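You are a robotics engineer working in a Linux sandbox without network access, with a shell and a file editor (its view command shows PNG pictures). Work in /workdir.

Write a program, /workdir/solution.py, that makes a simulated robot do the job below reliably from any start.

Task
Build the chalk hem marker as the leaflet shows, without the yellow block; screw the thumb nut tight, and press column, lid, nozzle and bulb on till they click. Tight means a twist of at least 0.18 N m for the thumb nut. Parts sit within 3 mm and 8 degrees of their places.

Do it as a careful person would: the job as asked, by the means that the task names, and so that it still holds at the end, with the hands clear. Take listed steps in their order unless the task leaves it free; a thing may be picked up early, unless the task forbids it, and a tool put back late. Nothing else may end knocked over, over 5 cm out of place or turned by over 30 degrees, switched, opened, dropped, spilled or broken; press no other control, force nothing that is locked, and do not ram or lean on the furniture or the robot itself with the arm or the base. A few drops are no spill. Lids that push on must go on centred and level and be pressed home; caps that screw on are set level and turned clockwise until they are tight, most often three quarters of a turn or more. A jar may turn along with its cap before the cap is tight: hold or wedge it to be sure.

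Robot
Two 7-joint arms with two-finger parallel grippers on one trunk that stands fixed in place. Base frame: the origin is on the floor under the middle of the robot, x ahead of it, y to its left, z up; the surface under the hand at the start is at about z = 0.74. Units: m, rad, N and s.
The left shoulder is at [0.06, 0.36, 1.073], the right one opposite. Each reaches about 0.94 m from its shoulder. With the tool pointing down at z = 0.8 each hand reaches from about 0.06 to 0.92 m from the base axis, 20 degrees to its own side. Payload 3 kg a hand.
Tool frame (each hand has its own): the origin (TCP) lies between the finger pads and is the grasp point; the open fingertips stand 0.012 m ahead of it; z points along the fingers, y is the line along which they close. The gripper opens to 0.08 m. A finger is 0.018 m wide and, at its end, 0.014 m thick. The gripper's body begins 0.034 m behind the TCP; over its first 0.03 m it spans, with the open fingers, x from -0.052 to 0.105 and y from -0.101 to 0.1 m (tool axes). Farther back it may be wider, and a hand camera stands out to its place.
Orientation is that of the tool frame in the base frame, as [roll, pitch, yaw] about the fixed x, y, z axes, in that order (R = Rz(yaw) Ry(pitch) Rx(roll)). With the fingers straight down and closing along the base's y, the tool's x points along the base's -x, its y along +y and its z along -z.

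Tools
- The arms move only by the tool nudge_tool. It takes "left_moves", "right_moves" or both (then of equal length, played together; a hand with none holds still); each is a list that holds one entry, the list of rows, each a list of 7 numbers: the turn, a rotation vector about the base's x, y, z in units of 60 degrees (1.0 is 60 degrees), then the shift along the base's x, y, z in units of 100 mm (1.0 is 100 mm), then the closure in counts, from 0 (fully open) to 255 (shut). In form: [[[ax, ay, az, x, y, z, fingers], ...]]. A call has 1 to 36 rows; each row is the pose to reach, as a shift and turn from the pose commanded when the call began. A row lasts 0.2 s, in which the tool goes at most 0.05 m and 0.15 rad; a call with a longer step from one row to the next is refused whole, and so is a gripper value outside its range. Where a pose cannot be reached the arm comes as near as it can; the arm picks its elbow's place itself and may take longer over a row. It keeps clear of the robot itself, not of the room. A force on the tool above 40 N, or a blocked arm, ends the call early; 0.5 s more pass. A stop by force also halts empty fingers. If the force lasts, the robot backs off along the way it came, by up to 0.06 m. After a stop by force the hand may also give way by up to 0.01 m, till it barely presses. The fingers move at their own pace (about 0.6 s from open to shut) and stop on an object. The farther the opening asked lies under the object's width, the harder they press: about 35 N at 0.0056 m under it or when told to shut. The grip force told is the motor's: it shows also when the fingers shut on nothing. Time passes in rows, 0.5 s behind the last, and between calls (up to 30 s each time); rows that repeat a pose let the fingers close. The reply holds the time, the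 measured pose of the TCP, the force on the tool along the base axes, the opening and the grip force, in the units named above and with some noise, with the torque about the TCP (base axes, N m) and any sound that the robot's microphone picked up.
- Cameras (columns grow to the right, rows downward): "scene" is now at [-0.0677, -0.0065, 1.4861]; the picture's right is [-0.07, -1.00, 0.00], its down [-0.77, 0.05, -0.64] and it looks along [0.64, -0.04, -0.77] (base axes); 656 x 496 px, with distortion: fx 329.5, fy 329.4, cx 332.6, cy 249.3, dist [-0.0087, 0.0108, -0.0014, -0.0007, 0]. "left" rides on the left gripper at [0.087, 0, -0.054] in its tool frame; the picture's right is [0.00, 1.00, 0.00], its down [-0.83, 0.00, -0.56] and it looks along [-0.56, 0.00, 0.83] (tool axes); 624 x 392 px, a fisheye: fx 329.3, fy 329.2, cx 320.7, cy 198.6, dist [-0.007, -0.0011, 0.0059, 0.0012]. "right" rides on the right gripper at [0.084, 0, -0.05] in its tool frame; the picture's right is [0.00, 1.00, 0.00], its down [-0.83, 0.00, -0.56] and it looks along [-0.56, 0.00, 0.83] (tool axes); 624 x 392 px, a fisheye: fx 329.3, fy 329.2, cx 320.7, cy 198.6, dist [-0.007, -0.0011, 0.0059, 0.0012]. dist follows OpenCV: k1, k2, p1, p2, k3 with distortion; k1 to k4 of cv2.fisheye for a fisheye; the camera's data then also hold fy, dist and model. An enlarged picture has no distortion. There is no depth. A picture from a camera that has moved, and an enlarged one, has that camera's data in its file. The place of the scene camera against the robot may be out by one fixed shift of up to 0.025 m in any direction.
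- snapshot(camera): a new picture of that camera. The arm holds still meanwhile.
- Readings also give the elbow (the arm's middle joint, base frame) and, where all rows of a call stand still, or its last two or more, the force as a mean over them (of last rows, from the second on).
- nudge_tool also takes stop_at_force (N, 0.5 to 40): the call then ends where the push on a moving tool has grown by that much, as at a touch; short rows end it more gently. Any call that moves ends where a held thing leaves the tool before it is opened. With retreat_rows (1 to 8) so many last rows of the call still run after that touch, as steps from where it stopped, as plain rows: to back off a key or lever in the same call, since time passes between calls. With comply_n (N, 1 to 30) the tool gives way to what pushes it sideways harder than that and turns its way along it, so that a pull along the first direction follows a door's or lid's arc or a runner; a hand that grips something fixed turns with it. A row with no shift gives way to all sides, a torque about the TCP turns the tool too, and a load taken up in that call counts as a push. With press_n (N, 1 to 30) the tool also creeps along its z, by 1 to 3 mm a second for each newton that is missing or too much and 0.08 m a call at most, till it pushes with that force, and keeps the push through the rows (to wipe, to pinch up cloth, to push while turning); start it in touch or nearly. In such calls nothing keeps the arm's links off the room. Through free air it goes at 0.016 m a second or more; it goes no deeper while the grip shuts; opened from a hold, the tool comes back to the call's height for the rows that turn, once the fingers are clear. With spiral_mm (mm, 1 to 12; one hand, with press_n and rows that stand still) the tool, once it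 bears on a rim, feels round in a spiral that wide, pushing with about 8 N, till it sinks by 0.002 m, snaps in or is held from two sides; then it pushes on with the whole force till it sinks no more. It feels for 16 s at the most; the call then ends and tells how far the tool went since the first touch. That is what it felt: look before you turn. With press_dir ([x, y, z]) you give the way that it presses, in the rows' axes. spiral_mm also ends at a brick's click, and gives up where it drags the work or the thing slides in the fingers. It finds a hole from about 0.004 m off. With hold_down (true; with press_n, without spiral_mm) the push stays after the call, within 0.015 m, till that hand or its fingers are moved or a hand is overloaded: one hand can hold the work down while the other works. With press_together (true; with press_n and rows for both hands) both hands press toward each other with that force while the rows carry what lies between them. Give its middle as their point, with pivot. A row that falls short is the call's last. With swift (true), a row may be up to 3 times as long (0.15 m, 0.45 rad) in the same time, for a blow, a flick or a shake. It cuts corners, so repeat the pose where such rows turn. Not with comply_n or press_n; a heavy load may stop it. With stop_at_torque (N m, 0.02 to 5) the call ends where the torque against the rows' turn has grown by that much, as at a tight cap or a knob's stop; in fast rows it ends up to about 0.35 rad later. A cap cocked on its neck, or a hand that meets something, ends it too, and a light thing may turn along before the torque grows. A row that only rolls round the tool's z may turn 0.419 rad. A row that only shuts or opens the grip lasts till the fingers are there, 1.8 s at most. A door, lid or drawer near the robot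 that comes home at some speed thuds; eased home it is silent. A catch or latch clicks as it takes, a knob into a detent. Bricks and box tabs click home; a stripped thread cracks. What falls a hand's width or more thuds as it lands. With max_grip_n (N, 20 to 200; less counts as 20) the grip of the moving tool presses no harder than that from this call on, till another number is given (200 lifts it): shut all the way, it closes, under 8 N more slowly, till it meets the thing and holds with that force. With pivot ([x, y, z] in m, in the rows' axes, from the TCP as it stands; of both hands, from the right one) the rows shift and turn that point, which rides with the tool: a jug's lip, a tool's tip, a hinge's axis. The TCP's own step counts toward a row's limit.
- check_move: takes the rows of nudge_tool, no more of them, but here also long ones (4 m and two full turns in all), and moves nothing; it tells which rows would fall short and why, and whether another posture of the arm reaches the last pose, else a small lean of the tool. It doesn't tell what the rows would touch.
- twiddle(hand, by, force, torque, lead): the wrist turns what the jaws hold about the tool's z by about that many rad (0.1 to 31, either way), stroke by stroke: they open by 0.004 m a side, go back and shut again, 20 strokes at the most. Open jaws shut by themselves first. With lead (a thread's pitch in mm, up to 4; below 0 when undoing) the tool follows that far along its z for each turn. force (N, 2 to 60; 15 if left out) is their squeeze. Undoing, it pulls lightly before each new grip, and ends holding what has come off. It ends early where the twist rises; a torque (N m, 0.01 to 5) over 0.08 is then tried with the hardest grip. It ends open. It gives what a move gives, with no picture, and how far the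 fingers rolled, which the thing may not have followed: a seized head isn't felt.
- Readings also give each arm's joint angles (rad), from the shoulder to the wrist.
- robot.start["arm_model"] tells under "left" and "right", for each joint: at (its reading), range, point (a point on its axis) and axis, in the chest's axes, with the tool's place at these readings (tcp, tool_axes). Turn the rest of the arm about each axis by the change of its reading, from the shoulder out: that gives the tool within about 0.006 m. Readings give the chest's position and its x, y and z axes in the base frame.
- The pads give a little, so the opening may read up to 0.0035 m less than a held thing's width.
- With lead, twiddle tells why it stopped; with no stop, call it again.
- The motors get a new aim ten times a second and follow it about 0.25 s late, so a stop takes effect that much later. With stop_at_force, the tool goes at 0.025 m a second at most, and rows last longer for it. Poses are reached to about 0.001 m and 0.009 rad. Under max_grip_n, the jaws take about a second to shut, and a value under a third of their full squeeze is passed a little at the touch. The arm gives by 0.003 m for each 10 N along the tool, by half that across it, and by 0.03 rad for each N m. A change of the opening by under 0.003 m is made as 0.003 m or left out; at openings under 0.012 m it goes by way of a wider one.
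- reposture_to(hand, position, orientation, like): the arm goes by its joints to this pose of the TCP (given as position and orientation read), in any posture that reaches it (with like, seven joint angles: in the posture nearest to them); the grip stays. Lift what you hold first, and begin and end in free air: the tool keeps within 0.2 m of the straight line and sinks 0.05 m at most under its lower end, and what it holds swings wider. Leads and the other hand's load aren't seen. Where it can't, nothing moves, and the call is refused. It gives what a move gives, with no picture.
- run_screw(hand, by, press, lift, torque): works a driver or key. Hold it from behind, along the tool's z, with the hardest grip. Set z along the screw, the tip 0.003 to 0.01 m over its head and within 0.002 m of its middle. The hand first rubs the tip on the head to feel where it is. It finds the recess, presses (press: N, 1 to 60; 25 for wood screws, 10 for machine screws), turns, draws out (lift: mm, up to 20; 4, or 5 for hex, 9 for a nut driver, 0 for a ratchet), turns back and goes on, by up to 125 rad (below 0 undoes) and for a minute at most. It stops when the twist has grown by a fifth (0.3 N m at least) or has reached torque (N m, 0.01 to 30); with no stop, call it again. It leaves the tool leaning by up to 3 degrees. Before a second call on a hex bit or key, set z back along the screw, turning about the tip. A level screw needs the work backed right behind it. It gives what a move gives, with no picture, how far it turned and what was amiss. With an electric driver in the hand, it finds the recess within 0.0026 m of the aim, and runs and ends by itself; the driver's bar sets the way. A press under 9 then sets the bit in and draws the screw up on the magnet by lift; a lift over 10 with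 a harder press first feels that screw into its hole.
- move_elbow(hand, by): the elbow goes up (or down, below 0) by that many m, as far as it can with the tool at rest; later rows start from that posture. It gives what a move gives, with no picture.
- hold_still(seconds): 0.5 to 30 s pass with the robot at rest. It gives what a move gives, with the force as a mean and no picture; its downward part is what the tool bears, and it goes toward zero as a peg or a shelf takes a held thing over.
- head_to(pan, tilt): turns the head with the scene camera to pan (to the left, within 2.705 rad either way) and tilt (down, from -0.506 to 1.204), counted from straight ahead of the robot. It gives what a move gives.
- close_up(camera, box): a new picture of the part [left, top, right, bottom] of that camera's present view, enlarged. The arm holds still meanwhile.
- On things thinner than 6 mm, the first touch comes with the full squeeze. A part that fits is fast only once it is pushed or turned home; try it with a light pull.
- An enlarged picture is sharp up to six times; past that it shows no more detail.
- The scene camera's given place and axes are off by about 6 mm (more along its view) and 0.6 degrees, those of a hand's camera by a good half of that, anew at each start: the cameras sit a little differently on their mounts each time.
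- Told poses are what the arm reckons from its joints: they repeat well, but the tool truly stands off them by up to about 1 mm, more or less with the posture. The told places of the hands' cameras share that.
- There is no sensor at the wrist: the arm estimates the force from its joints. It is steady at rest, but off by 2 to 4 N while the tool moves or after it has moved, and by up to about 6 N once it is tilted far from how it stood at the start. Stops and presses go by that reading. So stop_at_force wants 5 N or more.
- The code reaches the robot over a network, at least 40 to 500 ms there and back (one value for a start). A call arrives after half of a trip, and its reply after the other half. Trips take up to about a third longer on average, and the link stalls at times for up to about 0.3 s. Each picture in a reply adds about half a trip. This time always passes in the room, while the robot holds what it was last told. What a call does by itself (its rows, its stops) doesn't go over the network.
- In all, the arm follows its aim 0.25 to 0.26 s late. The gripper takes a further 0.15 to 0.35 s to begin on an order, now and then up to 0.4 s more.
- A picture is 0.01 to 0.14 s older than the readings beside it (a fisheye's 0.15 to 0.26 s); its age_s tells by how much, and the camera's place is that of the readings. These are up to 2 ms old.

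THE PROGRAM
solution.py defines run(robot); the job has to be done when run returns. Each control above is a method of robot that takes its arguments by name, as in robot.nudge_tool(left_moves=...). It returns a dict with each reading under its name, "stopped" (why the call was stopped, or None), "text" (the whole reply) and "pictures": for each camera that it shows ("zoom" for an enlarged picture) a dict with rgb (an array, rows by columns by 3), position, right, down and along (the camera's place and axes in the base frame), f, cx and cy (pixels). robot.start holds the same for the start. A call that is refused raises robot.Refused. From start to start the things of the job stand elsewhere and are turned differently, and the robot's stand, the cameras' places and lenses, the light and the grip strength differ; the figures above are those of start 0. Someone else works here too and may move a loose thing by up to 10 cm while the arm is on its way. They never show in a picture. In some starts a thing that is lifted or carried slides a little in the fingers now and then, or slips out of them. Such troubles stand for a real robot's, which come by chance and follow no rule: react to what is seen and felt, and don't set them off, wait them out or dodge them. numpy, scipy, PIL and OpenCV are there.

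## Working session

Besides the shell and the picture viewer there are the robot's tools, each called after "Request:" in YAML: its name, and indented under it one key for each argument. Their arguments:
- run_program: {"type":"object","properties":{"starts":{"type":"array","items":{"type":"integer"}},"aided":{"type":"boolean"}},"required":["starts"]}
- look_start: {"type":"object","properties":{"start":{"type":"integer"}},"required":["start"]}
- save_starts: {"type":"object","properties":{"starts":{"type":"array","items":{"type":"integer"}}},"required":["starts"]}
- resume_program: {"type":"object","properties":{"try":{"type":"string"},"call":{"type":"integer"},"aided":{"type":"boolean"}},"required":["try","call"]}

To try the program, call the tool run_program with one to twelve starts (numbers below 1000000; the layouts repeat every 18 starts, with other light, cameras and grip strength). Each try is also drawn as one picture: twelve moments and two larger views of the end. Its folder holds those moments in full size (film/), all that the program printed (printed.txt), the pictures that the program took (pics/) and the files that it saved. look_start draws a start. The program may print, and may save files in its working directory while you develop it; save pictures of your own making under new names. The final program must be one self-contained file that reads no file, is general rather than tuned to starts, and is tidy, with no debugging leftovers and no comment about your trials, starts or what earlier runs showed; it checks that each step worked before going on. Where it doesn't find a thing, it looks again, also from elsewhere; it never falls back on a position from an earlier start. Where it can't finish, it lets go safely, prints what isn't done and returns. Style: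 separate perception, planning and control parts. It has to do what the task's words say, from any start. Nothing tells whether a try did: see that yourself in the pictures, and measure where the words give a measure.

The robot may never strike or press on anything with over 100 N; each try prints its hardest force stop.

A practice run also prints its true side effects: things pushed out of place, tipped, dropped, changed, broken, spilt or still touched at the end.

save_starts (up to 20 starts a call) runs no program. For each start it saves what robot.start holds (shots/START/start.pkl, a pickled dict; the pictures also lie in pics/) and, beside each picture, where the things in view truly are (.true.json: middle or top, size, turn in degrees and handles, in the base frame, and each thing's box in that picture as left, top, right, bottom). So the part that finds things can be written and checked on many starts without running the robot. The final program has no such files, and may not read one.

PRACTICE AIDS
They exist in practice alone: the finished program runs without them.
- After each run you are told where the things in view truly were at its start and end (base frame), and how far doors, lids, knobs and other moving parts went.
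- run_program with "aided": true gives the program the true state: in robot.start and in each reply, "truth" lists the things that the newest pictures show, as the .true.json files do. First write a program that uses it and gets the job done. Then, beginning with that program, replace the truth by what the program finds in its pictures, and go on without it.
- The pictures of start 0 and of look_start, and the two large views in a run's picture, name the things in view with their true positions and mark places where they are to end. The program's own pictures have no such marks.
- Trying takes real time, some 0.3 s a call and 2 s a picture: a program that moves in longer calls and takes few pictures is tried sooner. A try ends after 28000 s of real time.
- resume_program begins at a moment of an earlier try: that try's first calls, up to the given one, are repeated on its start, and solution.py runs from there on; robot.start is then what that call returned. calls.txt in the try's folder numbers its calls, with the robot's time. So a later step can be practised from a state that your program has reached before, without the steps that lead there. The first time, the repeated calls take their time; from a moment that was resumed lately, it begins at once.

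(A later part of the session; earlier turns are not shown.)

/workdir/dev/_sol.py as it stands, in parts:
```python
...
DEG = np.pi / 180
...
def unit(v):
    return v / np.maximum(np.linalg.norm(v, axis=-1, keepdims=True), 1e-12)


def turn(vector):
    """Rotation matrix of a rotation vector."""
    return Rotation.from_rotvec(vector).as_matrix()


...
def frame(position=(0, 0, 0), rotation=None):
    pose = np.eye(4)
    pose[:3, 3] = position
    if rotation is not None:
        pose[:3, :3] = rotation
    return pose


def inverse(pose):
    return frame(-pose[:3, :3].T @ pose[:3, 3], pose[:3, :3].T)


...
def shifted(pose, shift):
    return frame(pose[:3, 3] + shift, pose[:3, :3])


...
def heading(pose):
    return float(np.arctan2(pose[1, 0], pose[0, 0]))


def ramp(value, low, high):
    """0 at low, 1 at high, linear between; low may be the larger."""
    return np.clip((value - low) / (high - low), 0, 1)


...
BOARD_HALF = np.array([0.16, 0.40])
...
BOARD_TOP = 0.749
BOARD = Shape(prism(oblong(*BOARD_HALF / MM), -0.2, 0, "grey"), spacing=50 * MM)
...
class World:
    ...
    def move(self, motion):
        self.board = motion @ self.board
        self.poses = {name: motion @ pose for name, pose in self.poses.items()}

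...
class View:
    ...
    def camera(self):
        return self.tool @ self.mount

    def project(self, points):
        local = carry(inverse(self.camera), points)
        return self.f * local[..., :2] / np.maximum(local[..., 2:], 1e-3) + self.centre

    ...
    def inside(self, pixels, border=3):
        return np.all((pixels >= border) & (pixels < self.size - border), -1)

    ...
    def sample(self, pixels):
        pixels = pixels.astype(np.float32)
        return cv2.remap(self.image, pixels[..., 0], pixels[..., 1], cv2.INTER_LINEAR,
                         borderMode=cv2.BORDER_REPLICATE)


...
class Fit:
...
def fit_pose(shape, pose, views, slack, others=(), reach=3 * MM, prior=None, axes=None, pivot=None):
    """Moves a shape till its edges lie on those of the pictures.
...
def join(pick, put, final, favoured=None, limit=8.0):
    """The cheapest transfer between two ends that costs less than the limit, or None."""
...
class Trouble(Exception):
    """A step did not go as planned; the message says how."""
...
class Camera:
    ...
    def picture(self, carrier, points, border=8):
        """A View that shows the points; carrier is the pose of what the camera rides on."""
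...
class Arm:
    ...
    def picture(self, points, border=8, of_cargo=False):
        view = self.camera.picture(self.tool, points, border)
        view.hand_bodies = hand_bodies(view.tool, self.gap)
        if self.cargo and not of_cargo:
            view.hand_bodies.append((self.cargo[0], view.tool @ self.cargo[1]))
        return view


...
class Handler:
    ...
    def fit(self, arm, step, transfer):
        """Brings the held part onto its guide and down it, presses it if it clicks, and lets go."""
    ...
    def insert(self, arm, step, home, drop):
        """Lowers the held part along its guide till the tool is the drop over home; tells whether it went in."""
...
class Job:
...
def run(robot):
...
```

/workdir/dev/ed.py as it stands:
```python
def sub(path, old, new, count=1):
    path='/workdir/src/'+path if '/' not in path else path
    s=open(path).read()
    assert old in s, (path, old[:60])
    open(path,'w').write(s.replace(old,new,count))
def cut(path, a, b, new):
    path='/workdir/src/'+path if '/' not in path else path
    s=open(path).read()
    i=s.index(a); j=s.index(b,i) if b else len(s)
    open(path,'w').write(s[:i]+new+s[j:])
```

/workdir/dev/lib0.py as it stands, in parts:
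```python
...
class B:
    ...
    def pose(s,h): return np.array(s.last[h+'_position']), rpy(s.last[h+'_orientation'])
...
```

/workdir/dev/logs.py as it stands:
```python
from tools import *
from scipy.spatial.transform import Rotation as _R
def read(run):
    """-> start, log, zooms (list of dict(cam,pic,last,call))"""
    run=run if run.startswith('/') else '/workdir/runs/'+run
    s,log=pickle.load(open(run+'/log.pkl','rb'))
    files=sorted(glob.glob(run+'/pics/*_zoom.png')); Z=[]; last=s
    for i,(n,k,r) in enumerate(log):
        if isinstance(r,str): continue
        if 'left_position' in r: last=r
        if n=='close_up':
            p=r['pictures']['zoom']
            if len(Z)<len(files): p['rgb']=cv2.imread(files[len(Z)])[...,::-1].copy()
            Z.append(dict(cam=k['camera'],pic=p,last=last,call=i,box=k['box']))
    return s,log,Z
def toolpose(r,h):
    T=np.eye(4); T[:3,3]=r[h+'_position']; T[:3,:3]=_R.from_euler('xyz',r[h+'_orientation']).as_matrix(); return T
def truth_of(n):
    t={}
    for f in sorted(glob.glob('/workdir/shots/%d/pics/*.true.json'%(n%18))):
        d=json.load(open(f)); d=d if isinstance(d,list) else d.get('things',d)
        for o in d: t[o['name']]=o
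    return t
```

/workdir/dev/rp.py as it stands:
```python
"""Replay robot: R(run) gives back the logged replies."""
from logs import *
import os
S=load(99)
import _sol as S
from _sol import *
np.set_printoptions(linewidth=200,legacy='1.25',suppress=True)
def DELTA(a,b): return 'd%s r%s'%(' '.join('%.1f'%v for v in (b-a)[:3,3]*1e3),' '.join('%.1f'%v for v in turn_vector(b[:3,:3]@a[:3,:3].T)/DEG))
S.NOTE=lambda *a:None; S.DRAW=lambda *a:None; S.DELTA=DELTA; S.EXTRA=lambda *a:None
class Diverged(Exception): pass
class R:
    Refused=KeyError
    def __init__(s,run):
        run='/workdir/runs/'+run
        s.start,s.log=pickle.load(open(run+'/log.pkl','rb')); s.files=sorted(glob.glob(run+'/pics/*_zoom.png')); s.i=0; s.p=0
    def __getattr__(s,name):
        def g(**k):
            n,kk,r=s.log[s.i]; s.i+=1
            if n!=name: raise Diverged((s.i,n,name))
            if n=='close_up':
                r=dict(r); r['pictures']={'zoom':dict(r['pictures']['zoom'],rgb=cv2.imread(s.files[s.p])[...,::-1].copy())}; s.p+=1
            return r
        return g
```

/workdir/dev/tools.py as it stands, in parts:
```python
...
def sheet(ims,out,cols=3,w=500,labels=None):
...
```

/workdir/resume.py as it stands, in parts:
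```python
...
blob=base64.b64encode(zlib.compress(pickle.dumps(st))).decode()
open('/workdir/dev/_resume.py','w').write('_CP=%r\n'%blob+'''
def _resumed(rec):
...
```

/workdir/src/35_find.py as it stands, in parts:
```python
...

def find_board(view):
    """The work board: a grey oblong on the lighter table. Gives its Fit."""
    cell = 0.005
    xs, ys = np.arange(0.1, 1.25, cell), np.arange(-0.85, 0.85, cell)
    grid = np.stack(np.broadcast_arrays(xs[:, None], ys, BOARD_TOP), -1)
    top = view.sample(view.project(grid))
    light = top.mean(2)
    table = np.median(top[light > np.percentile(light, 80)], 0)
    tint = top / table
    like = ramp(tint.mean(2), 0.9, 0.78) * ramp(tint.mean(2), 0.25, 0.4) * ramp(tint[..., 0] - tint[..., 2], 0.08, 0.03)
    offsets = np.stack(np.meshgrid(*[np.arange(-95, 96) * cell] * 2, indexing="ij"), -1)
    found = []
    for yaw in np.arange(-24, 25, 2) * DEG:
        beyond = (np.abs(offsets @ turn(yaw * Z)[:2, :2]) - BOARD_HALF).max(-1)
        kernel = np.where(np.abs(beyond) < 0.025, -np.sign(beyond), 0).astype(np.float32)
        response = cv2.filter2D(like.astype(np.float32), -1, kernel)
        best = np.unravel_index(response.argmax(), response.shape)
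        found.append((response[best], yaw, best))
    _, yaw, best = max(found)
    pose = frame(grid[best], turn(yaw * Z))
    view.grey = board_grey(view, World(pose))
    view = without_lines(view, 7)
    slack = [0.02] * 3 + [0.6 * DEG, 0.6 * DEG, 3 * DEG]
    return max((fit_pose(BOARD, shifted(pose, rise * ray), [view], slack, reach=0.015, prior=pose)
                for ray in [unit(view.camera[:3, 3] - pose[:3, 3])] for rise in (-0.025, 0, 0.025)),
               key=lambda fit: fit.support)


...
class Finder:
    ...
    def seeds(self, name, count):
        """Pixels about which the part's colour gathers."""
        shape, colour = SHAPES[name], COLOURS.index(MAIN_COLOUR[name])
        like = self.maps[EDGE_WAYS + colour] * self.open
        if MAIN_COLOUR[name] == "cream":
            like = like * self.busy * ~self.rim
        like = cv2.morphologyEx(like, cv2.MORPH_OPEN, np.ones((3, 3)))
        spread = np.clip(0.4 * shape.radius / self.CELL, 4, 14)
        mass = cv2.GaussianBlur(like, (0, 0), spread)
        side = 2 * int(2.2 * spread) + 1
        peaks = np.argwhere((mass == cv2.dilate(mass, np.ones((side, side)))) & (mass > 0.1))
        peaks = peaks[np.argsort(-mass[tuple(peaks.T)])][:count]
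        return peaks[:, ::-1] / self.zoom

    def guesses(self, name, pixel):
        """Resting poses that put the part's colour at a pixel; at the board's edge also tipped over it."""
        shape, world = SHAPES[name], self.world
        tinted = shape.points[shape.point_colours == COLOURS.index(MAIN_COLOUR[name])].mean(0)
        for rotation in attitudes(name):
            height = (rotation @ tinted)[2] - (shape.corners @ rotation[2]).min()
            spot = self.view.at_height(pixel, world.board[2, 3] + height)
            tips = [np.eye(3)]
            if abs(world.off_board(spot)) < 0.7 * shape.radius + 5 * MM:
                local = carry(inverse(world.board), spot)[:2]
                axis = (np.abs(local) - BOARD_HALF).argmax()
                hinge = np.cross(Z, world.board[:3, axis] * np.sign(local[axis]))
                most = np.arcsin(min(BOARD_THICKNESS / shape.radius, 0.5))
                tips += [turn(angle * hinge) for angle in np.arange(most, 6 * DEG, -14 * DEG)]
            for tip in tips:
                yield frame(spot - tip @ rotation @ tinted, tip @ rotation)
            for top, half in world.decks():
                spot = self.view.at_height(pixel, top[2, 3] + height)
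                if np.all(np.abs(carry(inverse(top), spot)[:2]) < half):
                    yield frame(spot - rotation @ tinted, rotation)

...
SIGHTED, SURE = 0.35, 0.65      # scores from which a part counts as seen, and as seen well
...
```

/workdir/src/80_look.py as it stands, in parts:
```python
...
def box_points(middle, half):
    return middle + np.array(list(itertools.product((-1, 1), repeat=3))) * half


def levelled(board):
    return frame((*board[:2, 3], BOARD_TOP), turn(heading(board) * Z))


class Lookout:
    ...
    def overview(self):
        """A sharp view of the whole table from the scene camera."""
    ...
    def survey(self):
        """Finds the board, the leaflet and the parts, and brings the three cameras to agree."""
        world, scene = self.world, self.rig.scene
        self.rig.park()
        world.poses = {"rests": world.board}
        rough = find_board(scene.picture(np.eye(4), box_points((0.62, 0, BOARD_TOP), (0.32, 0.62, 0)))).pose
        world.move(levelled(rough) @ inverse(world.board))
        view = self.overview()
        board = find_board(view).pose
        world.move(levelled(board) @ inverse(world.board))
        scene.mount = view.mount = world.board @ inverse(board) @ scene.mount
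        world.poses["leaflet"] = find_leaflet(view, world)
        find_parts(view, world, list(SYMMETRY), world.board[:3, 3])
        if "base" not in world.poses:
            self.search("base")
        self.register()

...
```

View /tmp/m.png

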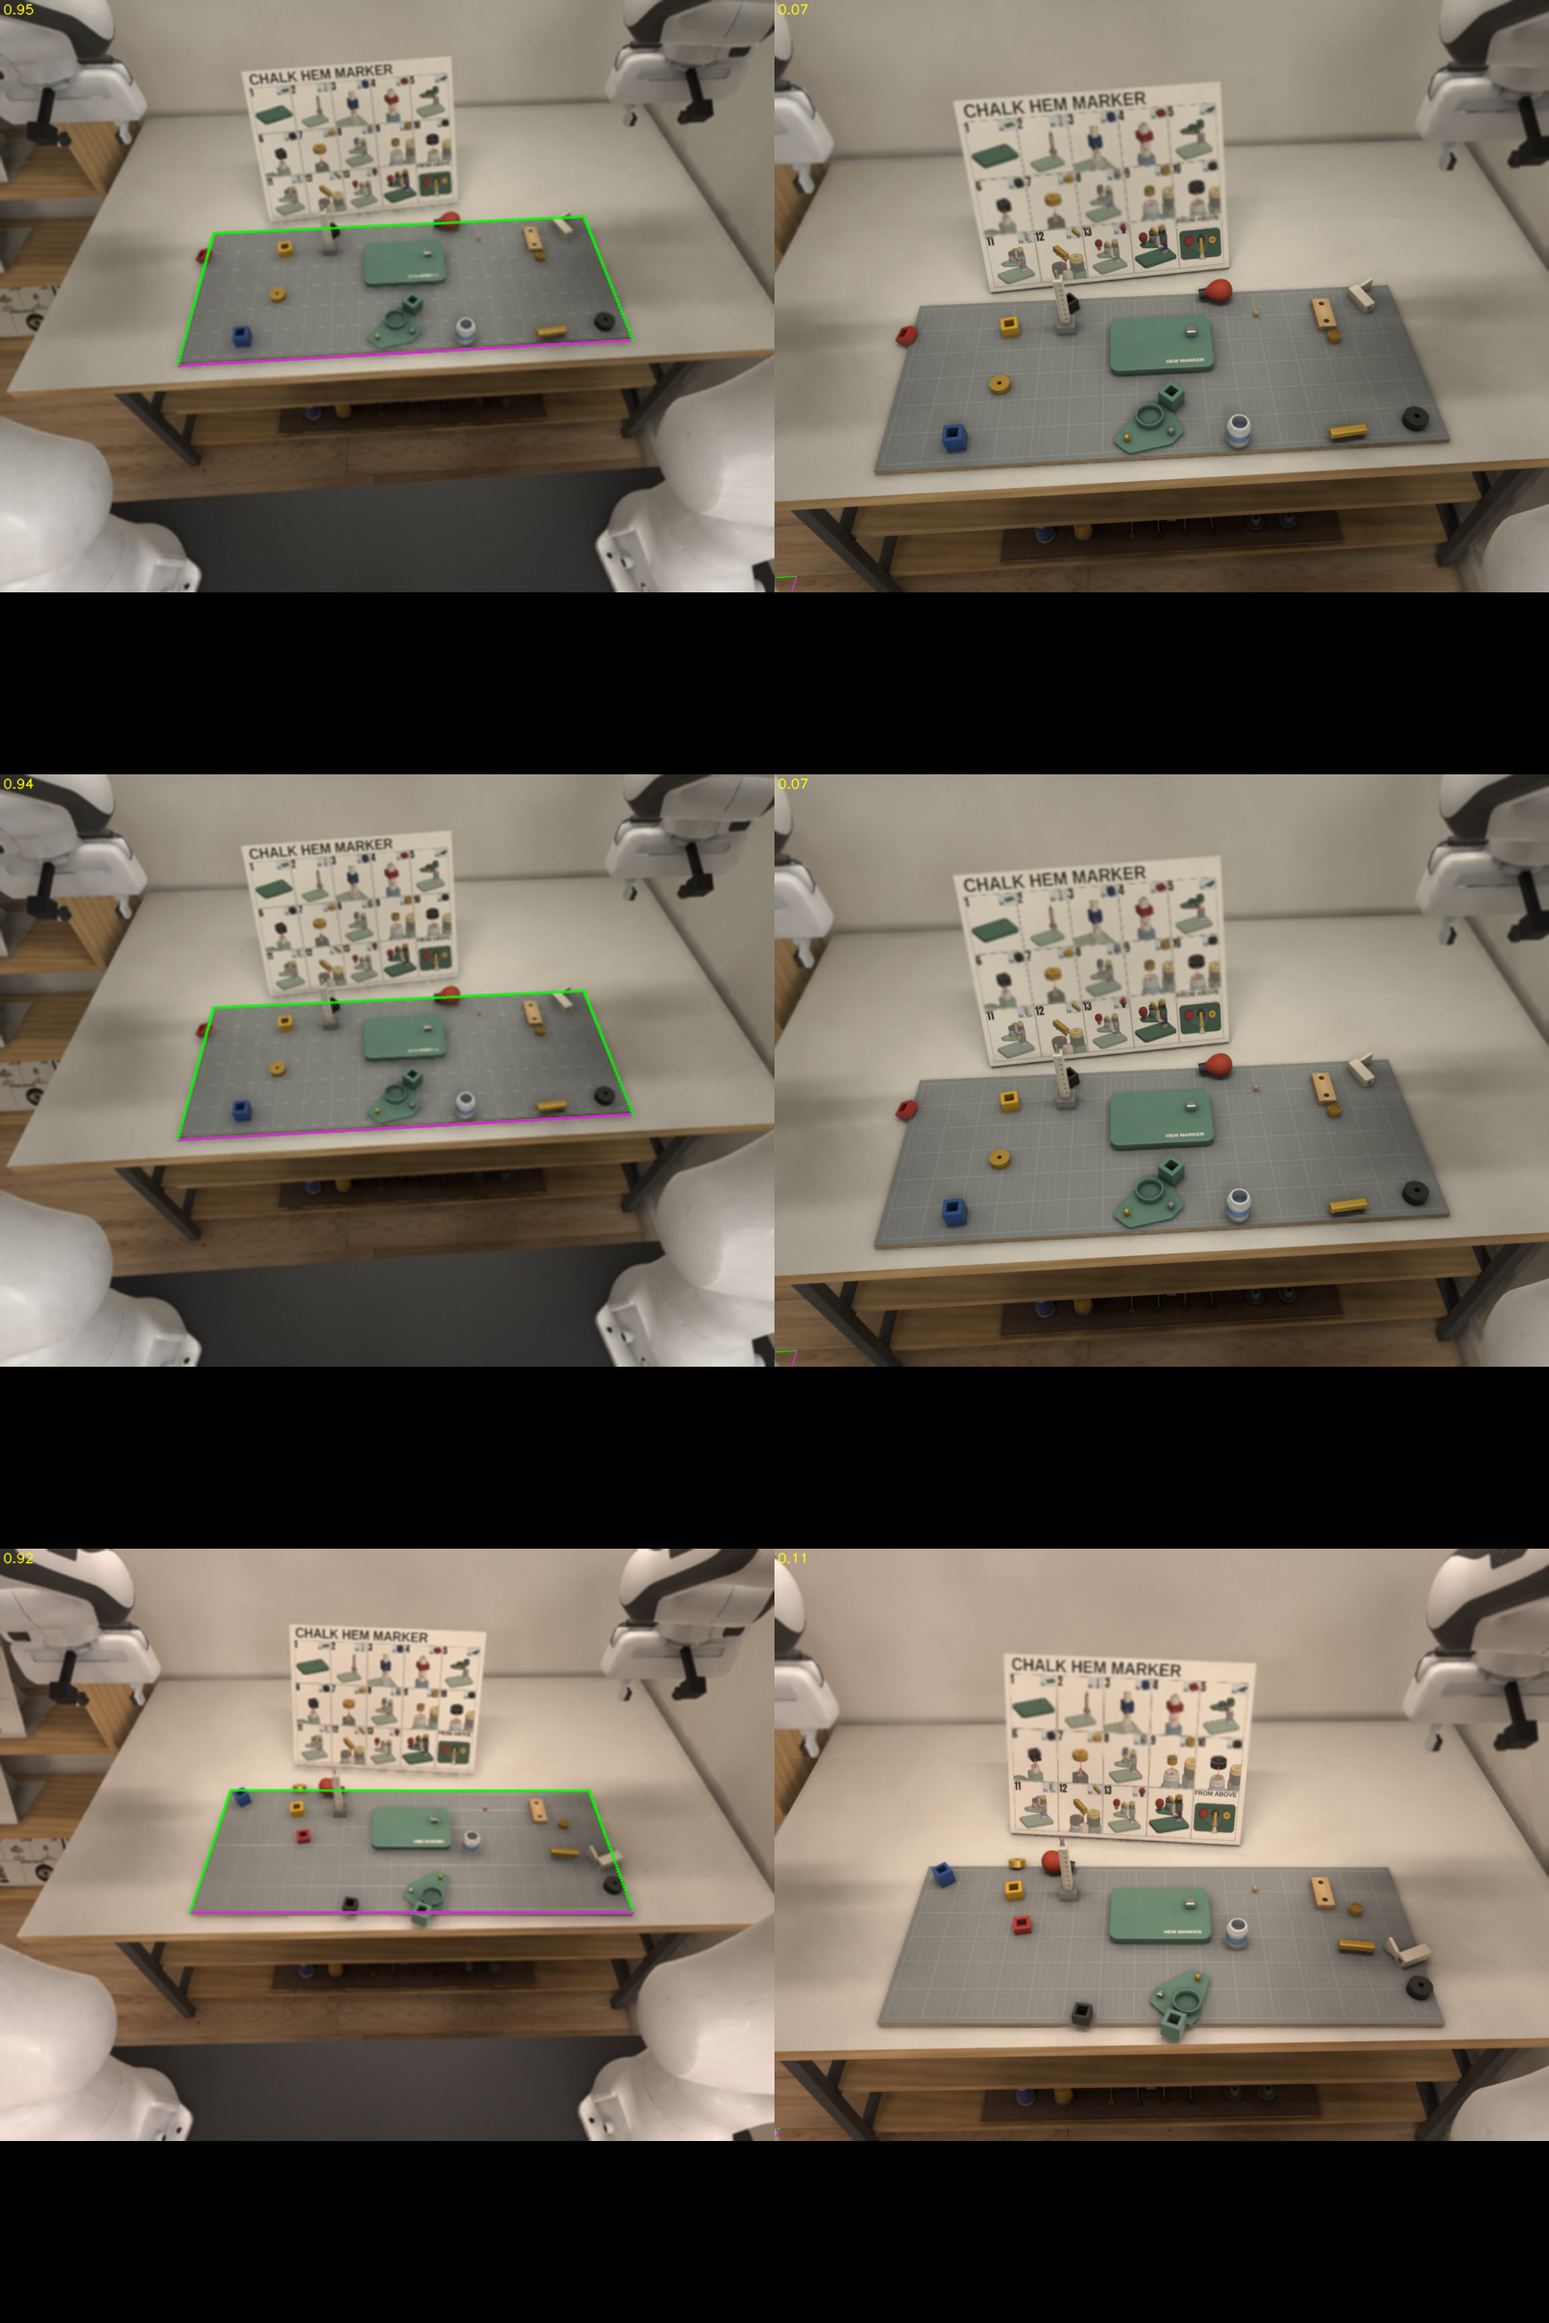

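```bash
cd /workdir; export OMP_NUM_THREADS=1 OPENBLAS_NUM_THREADS=1; cat > /tmp/e11.py <<'E'
import sys; sys.path.insert(0,'/workdir/dev')
from ed import *
f='35_find.py'
sub(f,'''    top = view.sample(view.project(grid))
''','''    pixels = view.project(grid)
    top = view.sample(pixels)
''')
sub(f,'''    like = ramp(tint.mean(2), 0.9, 0.78) * ramp(tint.mean(2), 0.25, 0.4) * ramp(tint[..., 0] - tint[..., 2], 0.08, 0.03)
''','''    like = ramp(tint.mean(2), 0.9, 0.78) * ramp(tint.mean(2), 0.25, 0.4) * ramp(tint[..., 0] - tint[..., 2], 0.08, 0.03)
    like *= view.inside(pixels)
''')
sub(f,"cv2.filter2D(like.astype(np.float32), -1, kernel)","cv2.filter2D(like.astype(np.float32), -1, kernel, borderType=cv2.BORDER_CONSTANT)")
sub(f,'''    pose = frame(grid[best], turn(yaw * Z))
    view.grey''','''    return fit_board(view, frame(grid[best], turn(yaw * Z)))


def fit_board(view, pose):
    """Fits the board near a pose, whose distance from the camera may be well off."""
    view.grey''')
sub(f,'''    return max((fit_pose(BOARD, shifted(pose, rise * ray), [view], slack, reach=0.015, prior=pose)
                for ray in [unit(view.camera[:3, 3] - pose[:3, 3])] for rise in (-0.025, 0, 0.025)),
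               key=lambda fit: fit.support)
''','''    ray = unit(view.camera[:3, 3] - pose[:3, 3])
    fits = [fit_pose(BOARD, shifted(pose, rise * ray), [view], slack, reach=0.015, prior=pose)
            for rise in (-0.025, 0, 0.025)]
    return max(fits, key=lambda fit: fit.support)
''')
f='80_look.py'
sub(f,'''        rough = find_board(scene.picture(np.eye(4), box_points((0.62, 0, BOARD_TOP), (0.32, 0.62, 0)))).pose
        world.move(levelled(rough) @ inverse(world.board))
        view = self.overview()
        board = find_board(view).pose
''','''        rough = find_board(scene.picture(np.eye(4), box_points((0.62, 0, BOARD_TOP), (0.32, 0.62, 0))))
        if rough.support < SIGHTED:
            raise Trouble("the work board is nowhere to be seen")
        world.move(levelled(rough.pose) @ inverse(world.board))
        view = self.overview()
        board = fit_board(view, frame((*rough.pose[:2, 3], rough.pose[2, 3]), world.board[:3, :3])).pose
''')
sub(f,"frame((*rough.pose[:2, 3], rough.pose[2, 3]), world.board[:3, :3])","frame(rough.pose[:3, 3], world.board[:3, :3])")
E
python3 /tmp/e11.py; cd dev; cat > t36.py <<'E'
from rp import *
from multiprocessing import Pool
def one(run):
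    cv2.setNumThreads(1); out=[run]; T=truth_of(int(run.split('start')[1]))['hem marker work board']
    fb=S.fit_board
    def spy(view,pose):
        f=fb(view,pose); out.append('%s %.1f %.2f |'%(((f.pose[:3,3]-T['centre'])*1e3).round(),heading(f.pose)/DEG,f.support)); return f
    S.fit_board=spy
    def stop(*a): raise Diverged()
    S.find_leaflet=stop
    try: Job(R(run)).lookout.survey()
    except Diverged: pass
    except Trouble as t: out.append(str(t))
    S.fit_board=fb
    return ' '.join(out)
runs=sorted(f.split('/')[-2] for f in glob.glob('/workdir/runs/0[12][019]_*/log.pkl') if f.split('/')[-2][:3] in ('019','020','021'))
for r in Pool(2).imap(one,runs): print(r,flush=True)
E
timeout 560 python3 t36.py
```

```text
019_start19 [-11.   7.   7.] -1.3 0.90 | [-5.  5.  6.] -1.3 0.92 |
019_start20 [-1.  2.  7.] 1.3 0.95 | [-2.  1.  8.] 1.3 0.96 |
019_start22 [-2. -5.  5.] -0.2 0.93 | [-1. -5.  4.] -0.9 0.91 |
019_start23 [-11.   2.  15.] -0.2 0.91 | [-12.   2.  14.] -0.3 0.95 |
019_start24 [-9.  8.  4.] -0.3 0.90 | [-4.  7.  3.] -0.2 0.87 |
019_start25 [5. 4. 1.] 2.9 0.92 | [4. 3. 1.] 2.8 0.93 |
019_start26 [ 2. -2.  7.] 0.5 0.96 | [ 7. -3.  6.] 0.4 0.95 |
019_start28 [-14.   6.   9.] 0.1 0.96 | [-10.   6.   8.] 0.1 0.94 |
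019_start29 [-6. -3.  0.] 0.0 0.86 | [-1. -3. -1.] 0.1 0.93 |
019_start30 [-14.   2. -10.] 1.8 0.94 | [-11.   2. -11.] 1.9 0.97 |
019_start32 [12.  1.  2.] -0.3 0.87 | [11.  1.  2.] -0.4 0.87 |
019_start33 [ 8. -1. -5.] 1.7 0.94 | [ 9. -4. -5.] 2.6 0.91 |
020_start18 [-8.  6. 13.] -0.3 0.94 | [-3.  5. 12.] -0.2 0.93 |
020_start21 [-2. 10.  2.] 0.0 0.87 | [2. 9. 1.] 0.1 0.88 |
020_start23 [-11.   2.  15.] -0.2 0.91 | [-12.   2.  14.] -0.3 0.95 |
020_start24 [-9.  8.  4.] -0.3 0.90 | [-4.  7.  3.] -0.2 0.87 |
020_start30 [-14.   2. -10.] 1.8 0.94 | [-11.   2. -11.] 1.9 0.97 |
020_start31 [-8. 13. 10.] 2.1 0.94 | [-3. 12.  9.] 2.1 0.96 |
020_start32 [12.  1.  2.] -0.4 0.87 | [11.  1.  2.] -0.4 0.87 |
020_start34 [-2.  1.  4.] -0.2 0.92 | [-4.  0.  4.] -0.1 0.92 |
020_start35 [2. 8. 1.] -0.1 0.98 | [1. 7. 1.] 0.0 0.97 |
020_start41 [ 7. 15.  8.] 0.3 0.91 | [ 6. 15.  8.] 0.4 0.95 |
020_start42 [  7. -13.  -0.] 0.4 0.87 | [  8. -12.  -1.] -0.5 0.87 |
021_start36 [ 534. -416.    7.] 2.0 0.39 | [ 530. -416.   11.] 1.9 0.23 |
021_start37 [-5. -8.  4.] -2.2 0.87 | [-3. -9.  3.] -1.3 0.92 |
021_start38 [-8.  1.  6.] 0.9 0.96 | [-3.  1.  5.] 0.9 0.96 |
021_start40 [ 8.  9. -8.] -1.9 0.92 | [ 6.  8. -8.] -1.9 0.91 |
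021_start43 [-4. -3.  1.] 3.2 0.93 | [ 1. -2. -0.] 3.1 0.93 |
021_start45 [ 2. 11.  2.] -0.1 0.93 | [ 1. 10.  2.] 0.0 0.93 |
021_start46 [-7.  3. 16.] -0.6 0.90 | [-8.  2. 16.] -0.6 0.93 |
021_start47 [-12.   7.  11.] -0.1 0.86 | [-2.  2.  2.] -0.1 0.93 |
021_start52 [-8.  2. -7.] 0.4 0.94 | [-2.  1. -9.] 0.4 0.92 |
021_start59 [21. -7. -0.] -0.1 0.92 | [19. -8. -1.] -0.1 0.95 |
```

```bash
cd /workdir/dev; export OMP_NUM_THREADS=1 OPENBLAS_NUM_THREADS=1; cat > t37.py <<'E'
from rp import *
ims=[]
def spy(view):
    cell = 0.005
    xs, ys = np.arange(0.1, 1.25, cell), np.arange(-0.85, 0.85, cell)
    grid = np.stack(np.broadcast_arrays(xs[:, None], ys, BOARD_TOP), -1)
    pixels = view.project(grid); top = view.sample(pixels); light = top.mean(2)
    table = np.median(top[light > np.percentile(light, 80)], 0); tint = top / table
    like = ramp(tint.mean(2), 0.9, 0.78) * ramp(tint.mean(2), 0.25, 0.4) * ramp(tint[..., 0] - tint[..., 2], 0.08, 0.03)
    print(table,tint[90,130].round(2),tint[130,60].round(2))
    ims.extend([top.astype(np.uint8),np.dstack([like*255]*3).astype(np.uint8)]); raise Diverged()
S.find_board=spy
for run in ('021_start36','021_start40','021_start47','021_start59'):
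    try: Job(R(run)).lookout.survey()
    except Diverged: pass
sheet(ims,'/tmp/m.png',4,340)
E
python3 t37.py
```

```text
[190.22327 181.60515 164.19128] [0.67 0.7  0.72] [0.87 0.87 0.86]
[220.23596 198.59619 177.42685] [0.67 0.71 0.73] [0.91 0.92 0.91]
[206.46373 198.6069  181.46046] [0.69 0.72 0.75] [0.88 0.89 0.87]
[209.80078 197.9709  182.71967] [0.57 0.55 0.52] [0.87 0.86 0.86]
```

View /tmp/m.png

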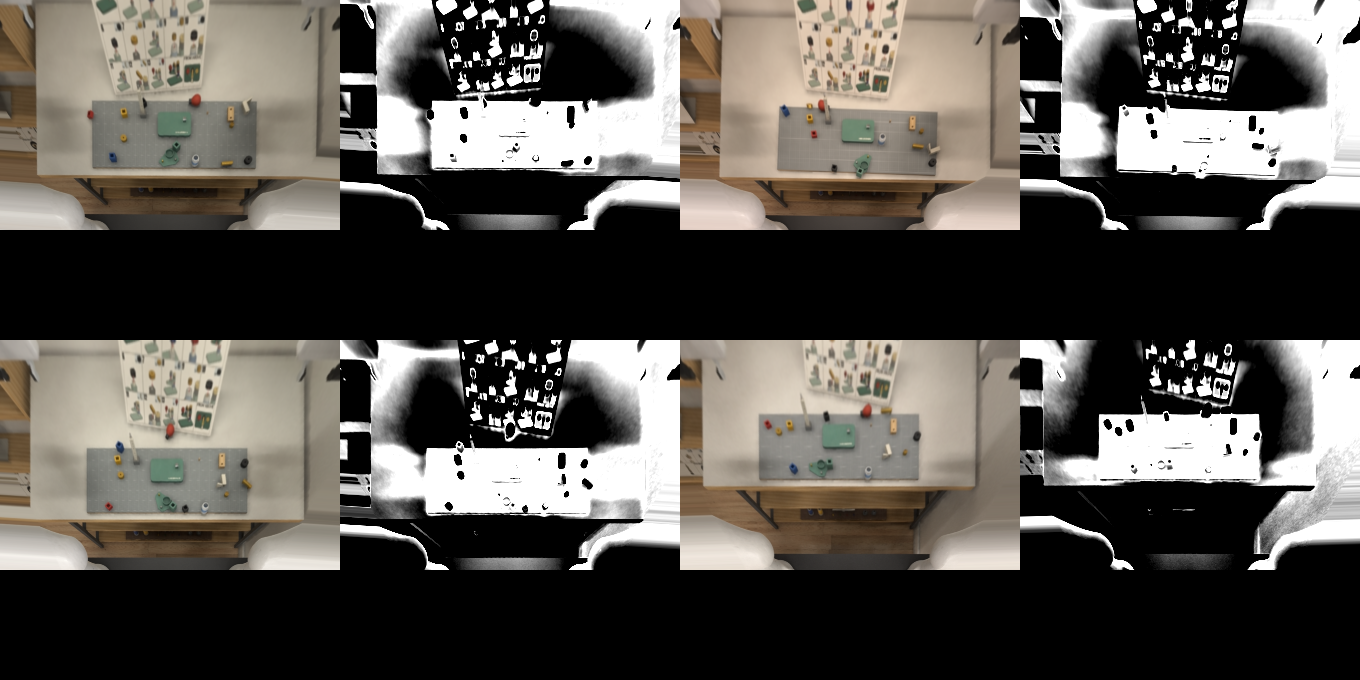

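```bash
cd /workdir; export OMP_NUM_THREADS=1 OPENBLAS_NUM_THREADS=1; cat > /tmp/e12.py <<'E'
import sys; sys.path.insert(0,'/workdir/dev')
from ed import *
f='35_find.py'
cut(f,'def find_board(view):','def fit_board(','''def find_board(view):
    """The work board, by the sharp step from dark to light all round it. Gives its Fit."""
    cell = 0.005
    xs, ys = np.arange(0.1, 1.25, cell), np.arange(-0.85, 0.85, cell)
    grid = np.stack(np.broadcast_arrays(xs[:, None], ys, BOARD_TOP), -1)
    slope = np.array(np.gradient(np.log(view.sample(view.project(grid)).mean(2) + 1)))
    steepness = np.hypot(*slope)
    steps = slope * steepness / (steepness ** 2 + 0.03 ** 2)
    offsets = np.stack(np.meshgrid(*[np.arange(-95, 96) * cell] * 2, indexing="ij"), -1)
    found = []
    for yaw in np.arange(-24, 25, 2) * DEG:
        beyond = (np.abs(offsets @ turn(yaw * Z)[:2, :2]) - BOARD_HALF).max(-1)
        outward = np.array(np.gradient(beyond / cell)) * np.exp(-(beyond / 0.012) ** 2)
        response = sum(cv2.filter2D(step, -1, kernel.astype(np.float32), borderType=cv2.BORDER_CONSTANT)
                       for step, kernel in zip(steps, outward))
        best = np.unravel_index(response.argmax(), response.shape)
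        found.append((response[best], yaw, best))
    _, yaw, best = max(found)
    return fit_board(view, frame(grid[best], turn(yaw * Z)))


''')
sub('80_look.py',"if rough.support < SIGHTED:","if rough.support < 0.5:")
E
python3 /tmp/e12.py; cd dev; cat > t38.py <<'E'
from rp import *
def spy(view):
    xs=[]
    f2=cv2.filter2D
    def ff(*a,**k):
        r=f2(*a,**k); xs.append(r); return r
    cv2.filter2D=ff; f=fb(view); cv2.filter2D=f2
    Rr=np.max([a+b for a,b in zip(xs[::2],xs[1::2])],0); b=np.unravel_index(Rr.argmax(),Rr.shape); top=Rr[b]
    Rr[max(b[0]-8,0):b[0]+9,max(b[1]-8,0):b[1]+9]=0
    out.append('%.0f/%.0f %.2f %.0f'%(top,Rr.max(),f.support,np.linalg.norm(f.pose[:3,3]-T['centre'])*1e3)); raise Diverged()
fb=S.find_board; S.find_board=spy; out=[]
for run in sorted(f.split('/')[-2] for f in glob.glob('/workdir/runs/*/log.pkl') if f.split('/')[-2][:3] in ('019','020','021')):
    T=truth_of(int(run.split('start')[1]))['hem marker work board']
    try: Job(R(run)).lookout.survey()
    except Diverged: pass
print(' | '.join(out))
E
timeout 560 python3 t38.py
```

```text
879/708 0.90 14 | 815/700 0.96 11 | 849/703 0.94 8 | 774/764 0.32 366 | 955/727 0.90 13 | 894/723 0.93 4 | 834/698 0.96 8 | 833/671 0.96 18 | 1042/744 0.92 5 | 1126/808 0.94 18 | 912/646 0.89 7 | 1043/715 0.94 9 | 776/688 0.94 17 | 964/685 0.88 11 | 774/764 0.33 366 | 956/728 0.90 13 | 1126/808 0.94 18 | 888/691 0.94 18 | 911/647 0.89 7 | 825/619 0.93 11 | 966/733 0.98 9 | 787/586 0.94 18 | 960/676 0.90 11 | 724/666 0.16 355 | 863/644 0.90 13 | 868/746 0.96 10 | 1010/706 0.86 12 | 960/727 0.93 5 | 893/719 0.94 10 | 722/704 0.98 22 | 965/706 0.94 8 | 1036/681 0.94 11 | 872/619 0.95 15
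```

```bash
cd /workdir; export OMP_NUM_THREADS=1 OPENBLAS_NUM_THREADS=1; cat > /tmp/e13.py <<'E'
import sys; sys.path.insert(0,'/workdir/dev')
from ed import *
f='35_find.py'
cut(f,'''    steepness = np.hypot(*slope)''','''        best = np.unravel_index(response.argmax()''','''    steepness = np.hypot(*slope)
    steps = slope * steepness / (steepness ** 2 + 0.03 ** 2)
    offsets = np.stack(np.meshgrid(*[np.arange(-95, 96) * cell] * 2, indexing="ij"), -1)
    found = []
    for yaw in np.arange(-24, 25, 2) * DEG:
        axes, response = turn(yaw * Z)[:2, :2].T, 1
        for k, sign in itertools.product((0, 1), (1, -1)):
            side = np.exp(-((sign * offsets @ axes[k] - BOARD_HALF[k]) / 0.012) ** 2) \\
                * (np.abs(offsets @ axes[1 - k]) < BOARD_HALF[1 - k])
            outward = np.tensordot(sign * axes[k], steps, 1)
            response *= cv2.filter2D(outward, -1, side / side.sum(), borderType=cv2.BORDER_CONSTANT).clip(0)
''')
sub(f,"by the sharp step from dark to light all round it.","by the sharp step from dark to light on all its four sides.")
E
python3 /tmp/e13.py; cd dev; sed -i 's/Rr=np.max(\[a+b for a,b in zip(xs\[::2\],xs\[1::2\])\],0)/Rr=1e3*np.max(np.prod(np.array(xs).clip(0).reshape(-1,4,*xs[0].shape),1),0)**.25/' t38.py; timeout 560 python3 t38.py
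```

```text
473/298 0.90 14 | 405/287 0.96 11 | 471/268 0.94 8 | 318/314 0.32 366 | 504/262 0.90 13 | 479/229 0.93 4 | 452/262 0.96 8 | 437/268 0.96 18 | 551/338 0.92 5 | 592/243 0.94 18 | 484/234 0.89 7 | 565/238 0.94 9 | 361/293 0.94 17 | 526/305 0.88 11 | 318/314 0.33 366 | 504/262 0.90 13 | 592/243 0.94 18 | 475/279 0.94 18 | 483/234 0.89 7 | 449/251 0.93 11 | 519/302 0.98 9 | 408/262 0.94 18 | 521/257 0.90 11 | 263/234 0.94 20 | 472/278 0.90 13 | 444/286 0.96 10 | 547/268 0.86 12 | 520/223 0.93 5 | 474/271 0.94 10 | 369/255 0.98 22 | 509/332 0.94 8 | 570/274 0.94 11 | 472/266 0.95 15
```

```bash
cd /workdir; export OMP_NUM_THREADS=1 OPENBLAS_NUM_THREADS=1; cat > /tmp/e14.py <<'E'
import sys; sys.path.insert(0,'/workdir/dev')
from ed import *
f='35_find.py'
cut(f,'def find_board(view):','def fit_board(','''def peaks_of(image, side, count, least=0.0):
    """Rows and columns of the highest pixels that are the highest in a square round them."""
    peaks = np.argwhere((image == cv2.dilate(image, np.ones((side, side)))) & (image > least))
    return peaks[np.argsort(-image[tuple(peaks.T)])][:count]


def find_board(view):
    """The work board, by the sharp step from dark to light on all its four sides. Gives its Fit."""
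    cell, yaws = 0.005, np.arange(-24, 25, 2) * DEG
    xs, ys = np.arange(0.1, 1.25, cell), np.arange(-0.85, 0.85, cell)
    grid = np.stack(np.broadcast_arrays(xs[:, None], ys, BOARD_TOP), -1)
    slope = np.array(np.gradient(np.log(view.sample(view.project(grid)).mean(2) + 1)))
    steepness = np.hypot(*slope)
    steps = slope * steepness / (steepness ** 2 + 0.03 ** 2)
    offsets = np.stack(np.meshgrid(*[np.arange(-95, 96) * cell] * 2, indexing="ij"), -1)
    responses = np.ones((len(yaws), len(xs), len(ys)))
    for response, axes in zip(responses, turn(-yaws[:, None] * Z)[:, :2, :2]):
        for k, sign in itertools.product((0, 1), (1, -1)):
            beyond = (sign * offsets @ axes[k] - BOARD_HALF[k]) / (0.007 + 0.04 * BOARD_HALF[k])
            side = np.exp(-beyond ** 2) * (np.abs(offsets @ axes[1 - k]) < BOARD_HALF[1 - k])
            outward = np.tensordot(sign * axes[k], steps, 1)
            response *= cv2.filter2D(outward, -1, side / side.sum(), borderType=cv2.BORDER_CONSTANT).clip(0)
    poses = [frame(grid[row, column], turn(yaws[responses[:, row, column].argmax()] * Z))
             for row, column in peaks_of(responses.max(0), 9, 8)]
    return max((fit_board(view, pose) for pose in poses), key=lambda fit: fit.support)


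''')
cut(f,'''        side = 2 * int(2.2 * spread) + 1''','''    def guesses(''','''        return peaks_of(mass, 2 * int(2.2 * spread) + 1, count, 0.1)[:, ::-1] / self.zoom

''')
sub('80_look.py','''        board = fit_board(view, frame(rough.pose[:3, 3], world.board[:3, :3])).pose''','''        board = fit_board(view, frame(rough.pose[:3, 3], world.board[:3, :3])).pose''')
E
python3 /tmp/e14.py; cd dev; cat > t38.py <<'E'
from rp import *
def spy(view):
    F=[]
    def ff(v,p):
        f=fit(v,p); F.append(f); return f
    S.fit_board=ff; f=fb(view); k=[x is f for x in F].index(True)
    far=[x.support for x in F if np.linalg.norm((x.pose-f.pose)[:3,3])>.02]
    out.append('#%d %.2f/%.2f e%.0f'%(k,f.support,max(far+[0]),np.linalg.norm(f.pose[:3,3]-T['centre'])*1e3)); raise Diverged()
fb=S.find_board; fit=S.fit_board; S.find_board=spy; out=[]; t0=time.time()
for run in sorted(f.split('/')[-2] for f in glob.glob('/workdir/runs/*/log.pkl') if f.split('/')[-2][:3] in ('019','020','021')):
    T=truth_of(int(run.split('start')[1]))['hem marker work board']
    try: Job(R(run)).lookout.survey()
    except Diverged: pass
print(' | '.join(out),time.time()-t0)
E
timeout 560 python3 t38.py
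```

```text
#0 0.90/0.56 e14 | #0 0.96/0.59 e11 | #0 0.94/0.66 e8 | #1 0.94/0.44 e24 | #0 0.90/0.56 e13 | #0 0.93/0.58 e4 | #0 0.96/0.56 e8 | #0 0.96/0.56 e18 | #0 0.92/0.63 e5 | #0 0.94/0.67 e18 | #0 0.89/0.55 e7 | #0 0.94/0.70 e9 | #0 0.94/0.71 e17 | #0 0.88/0.60 e11 | #1 0.90/0.44 e22 | #0 0.90/0.56 e13 | #0 0.94/0.67 e18 | #0 0.94/0.56 e18 | #0 0.89/0.39 e7 | #0 0.93/0.62 e11 | #0 0.98/0.68 e9 | #0 0.94/0.64 e18 | #0 0.90/0.56 e11 | #0 0.93/0.64 e21 | #0 0.90/0.58 e13 | #0 0.96/0.61 e10 | #0 0.88/0.58 e12 | #0 0.93/0.59 e5 | #0 0.94/0.61 e10 | #0 0.98/0.58 e22 | #0 0.94/0.62 e8 | #0 0.94/0.58 e11 | #0 0.95/0.63 e15 27.453271865844727
```

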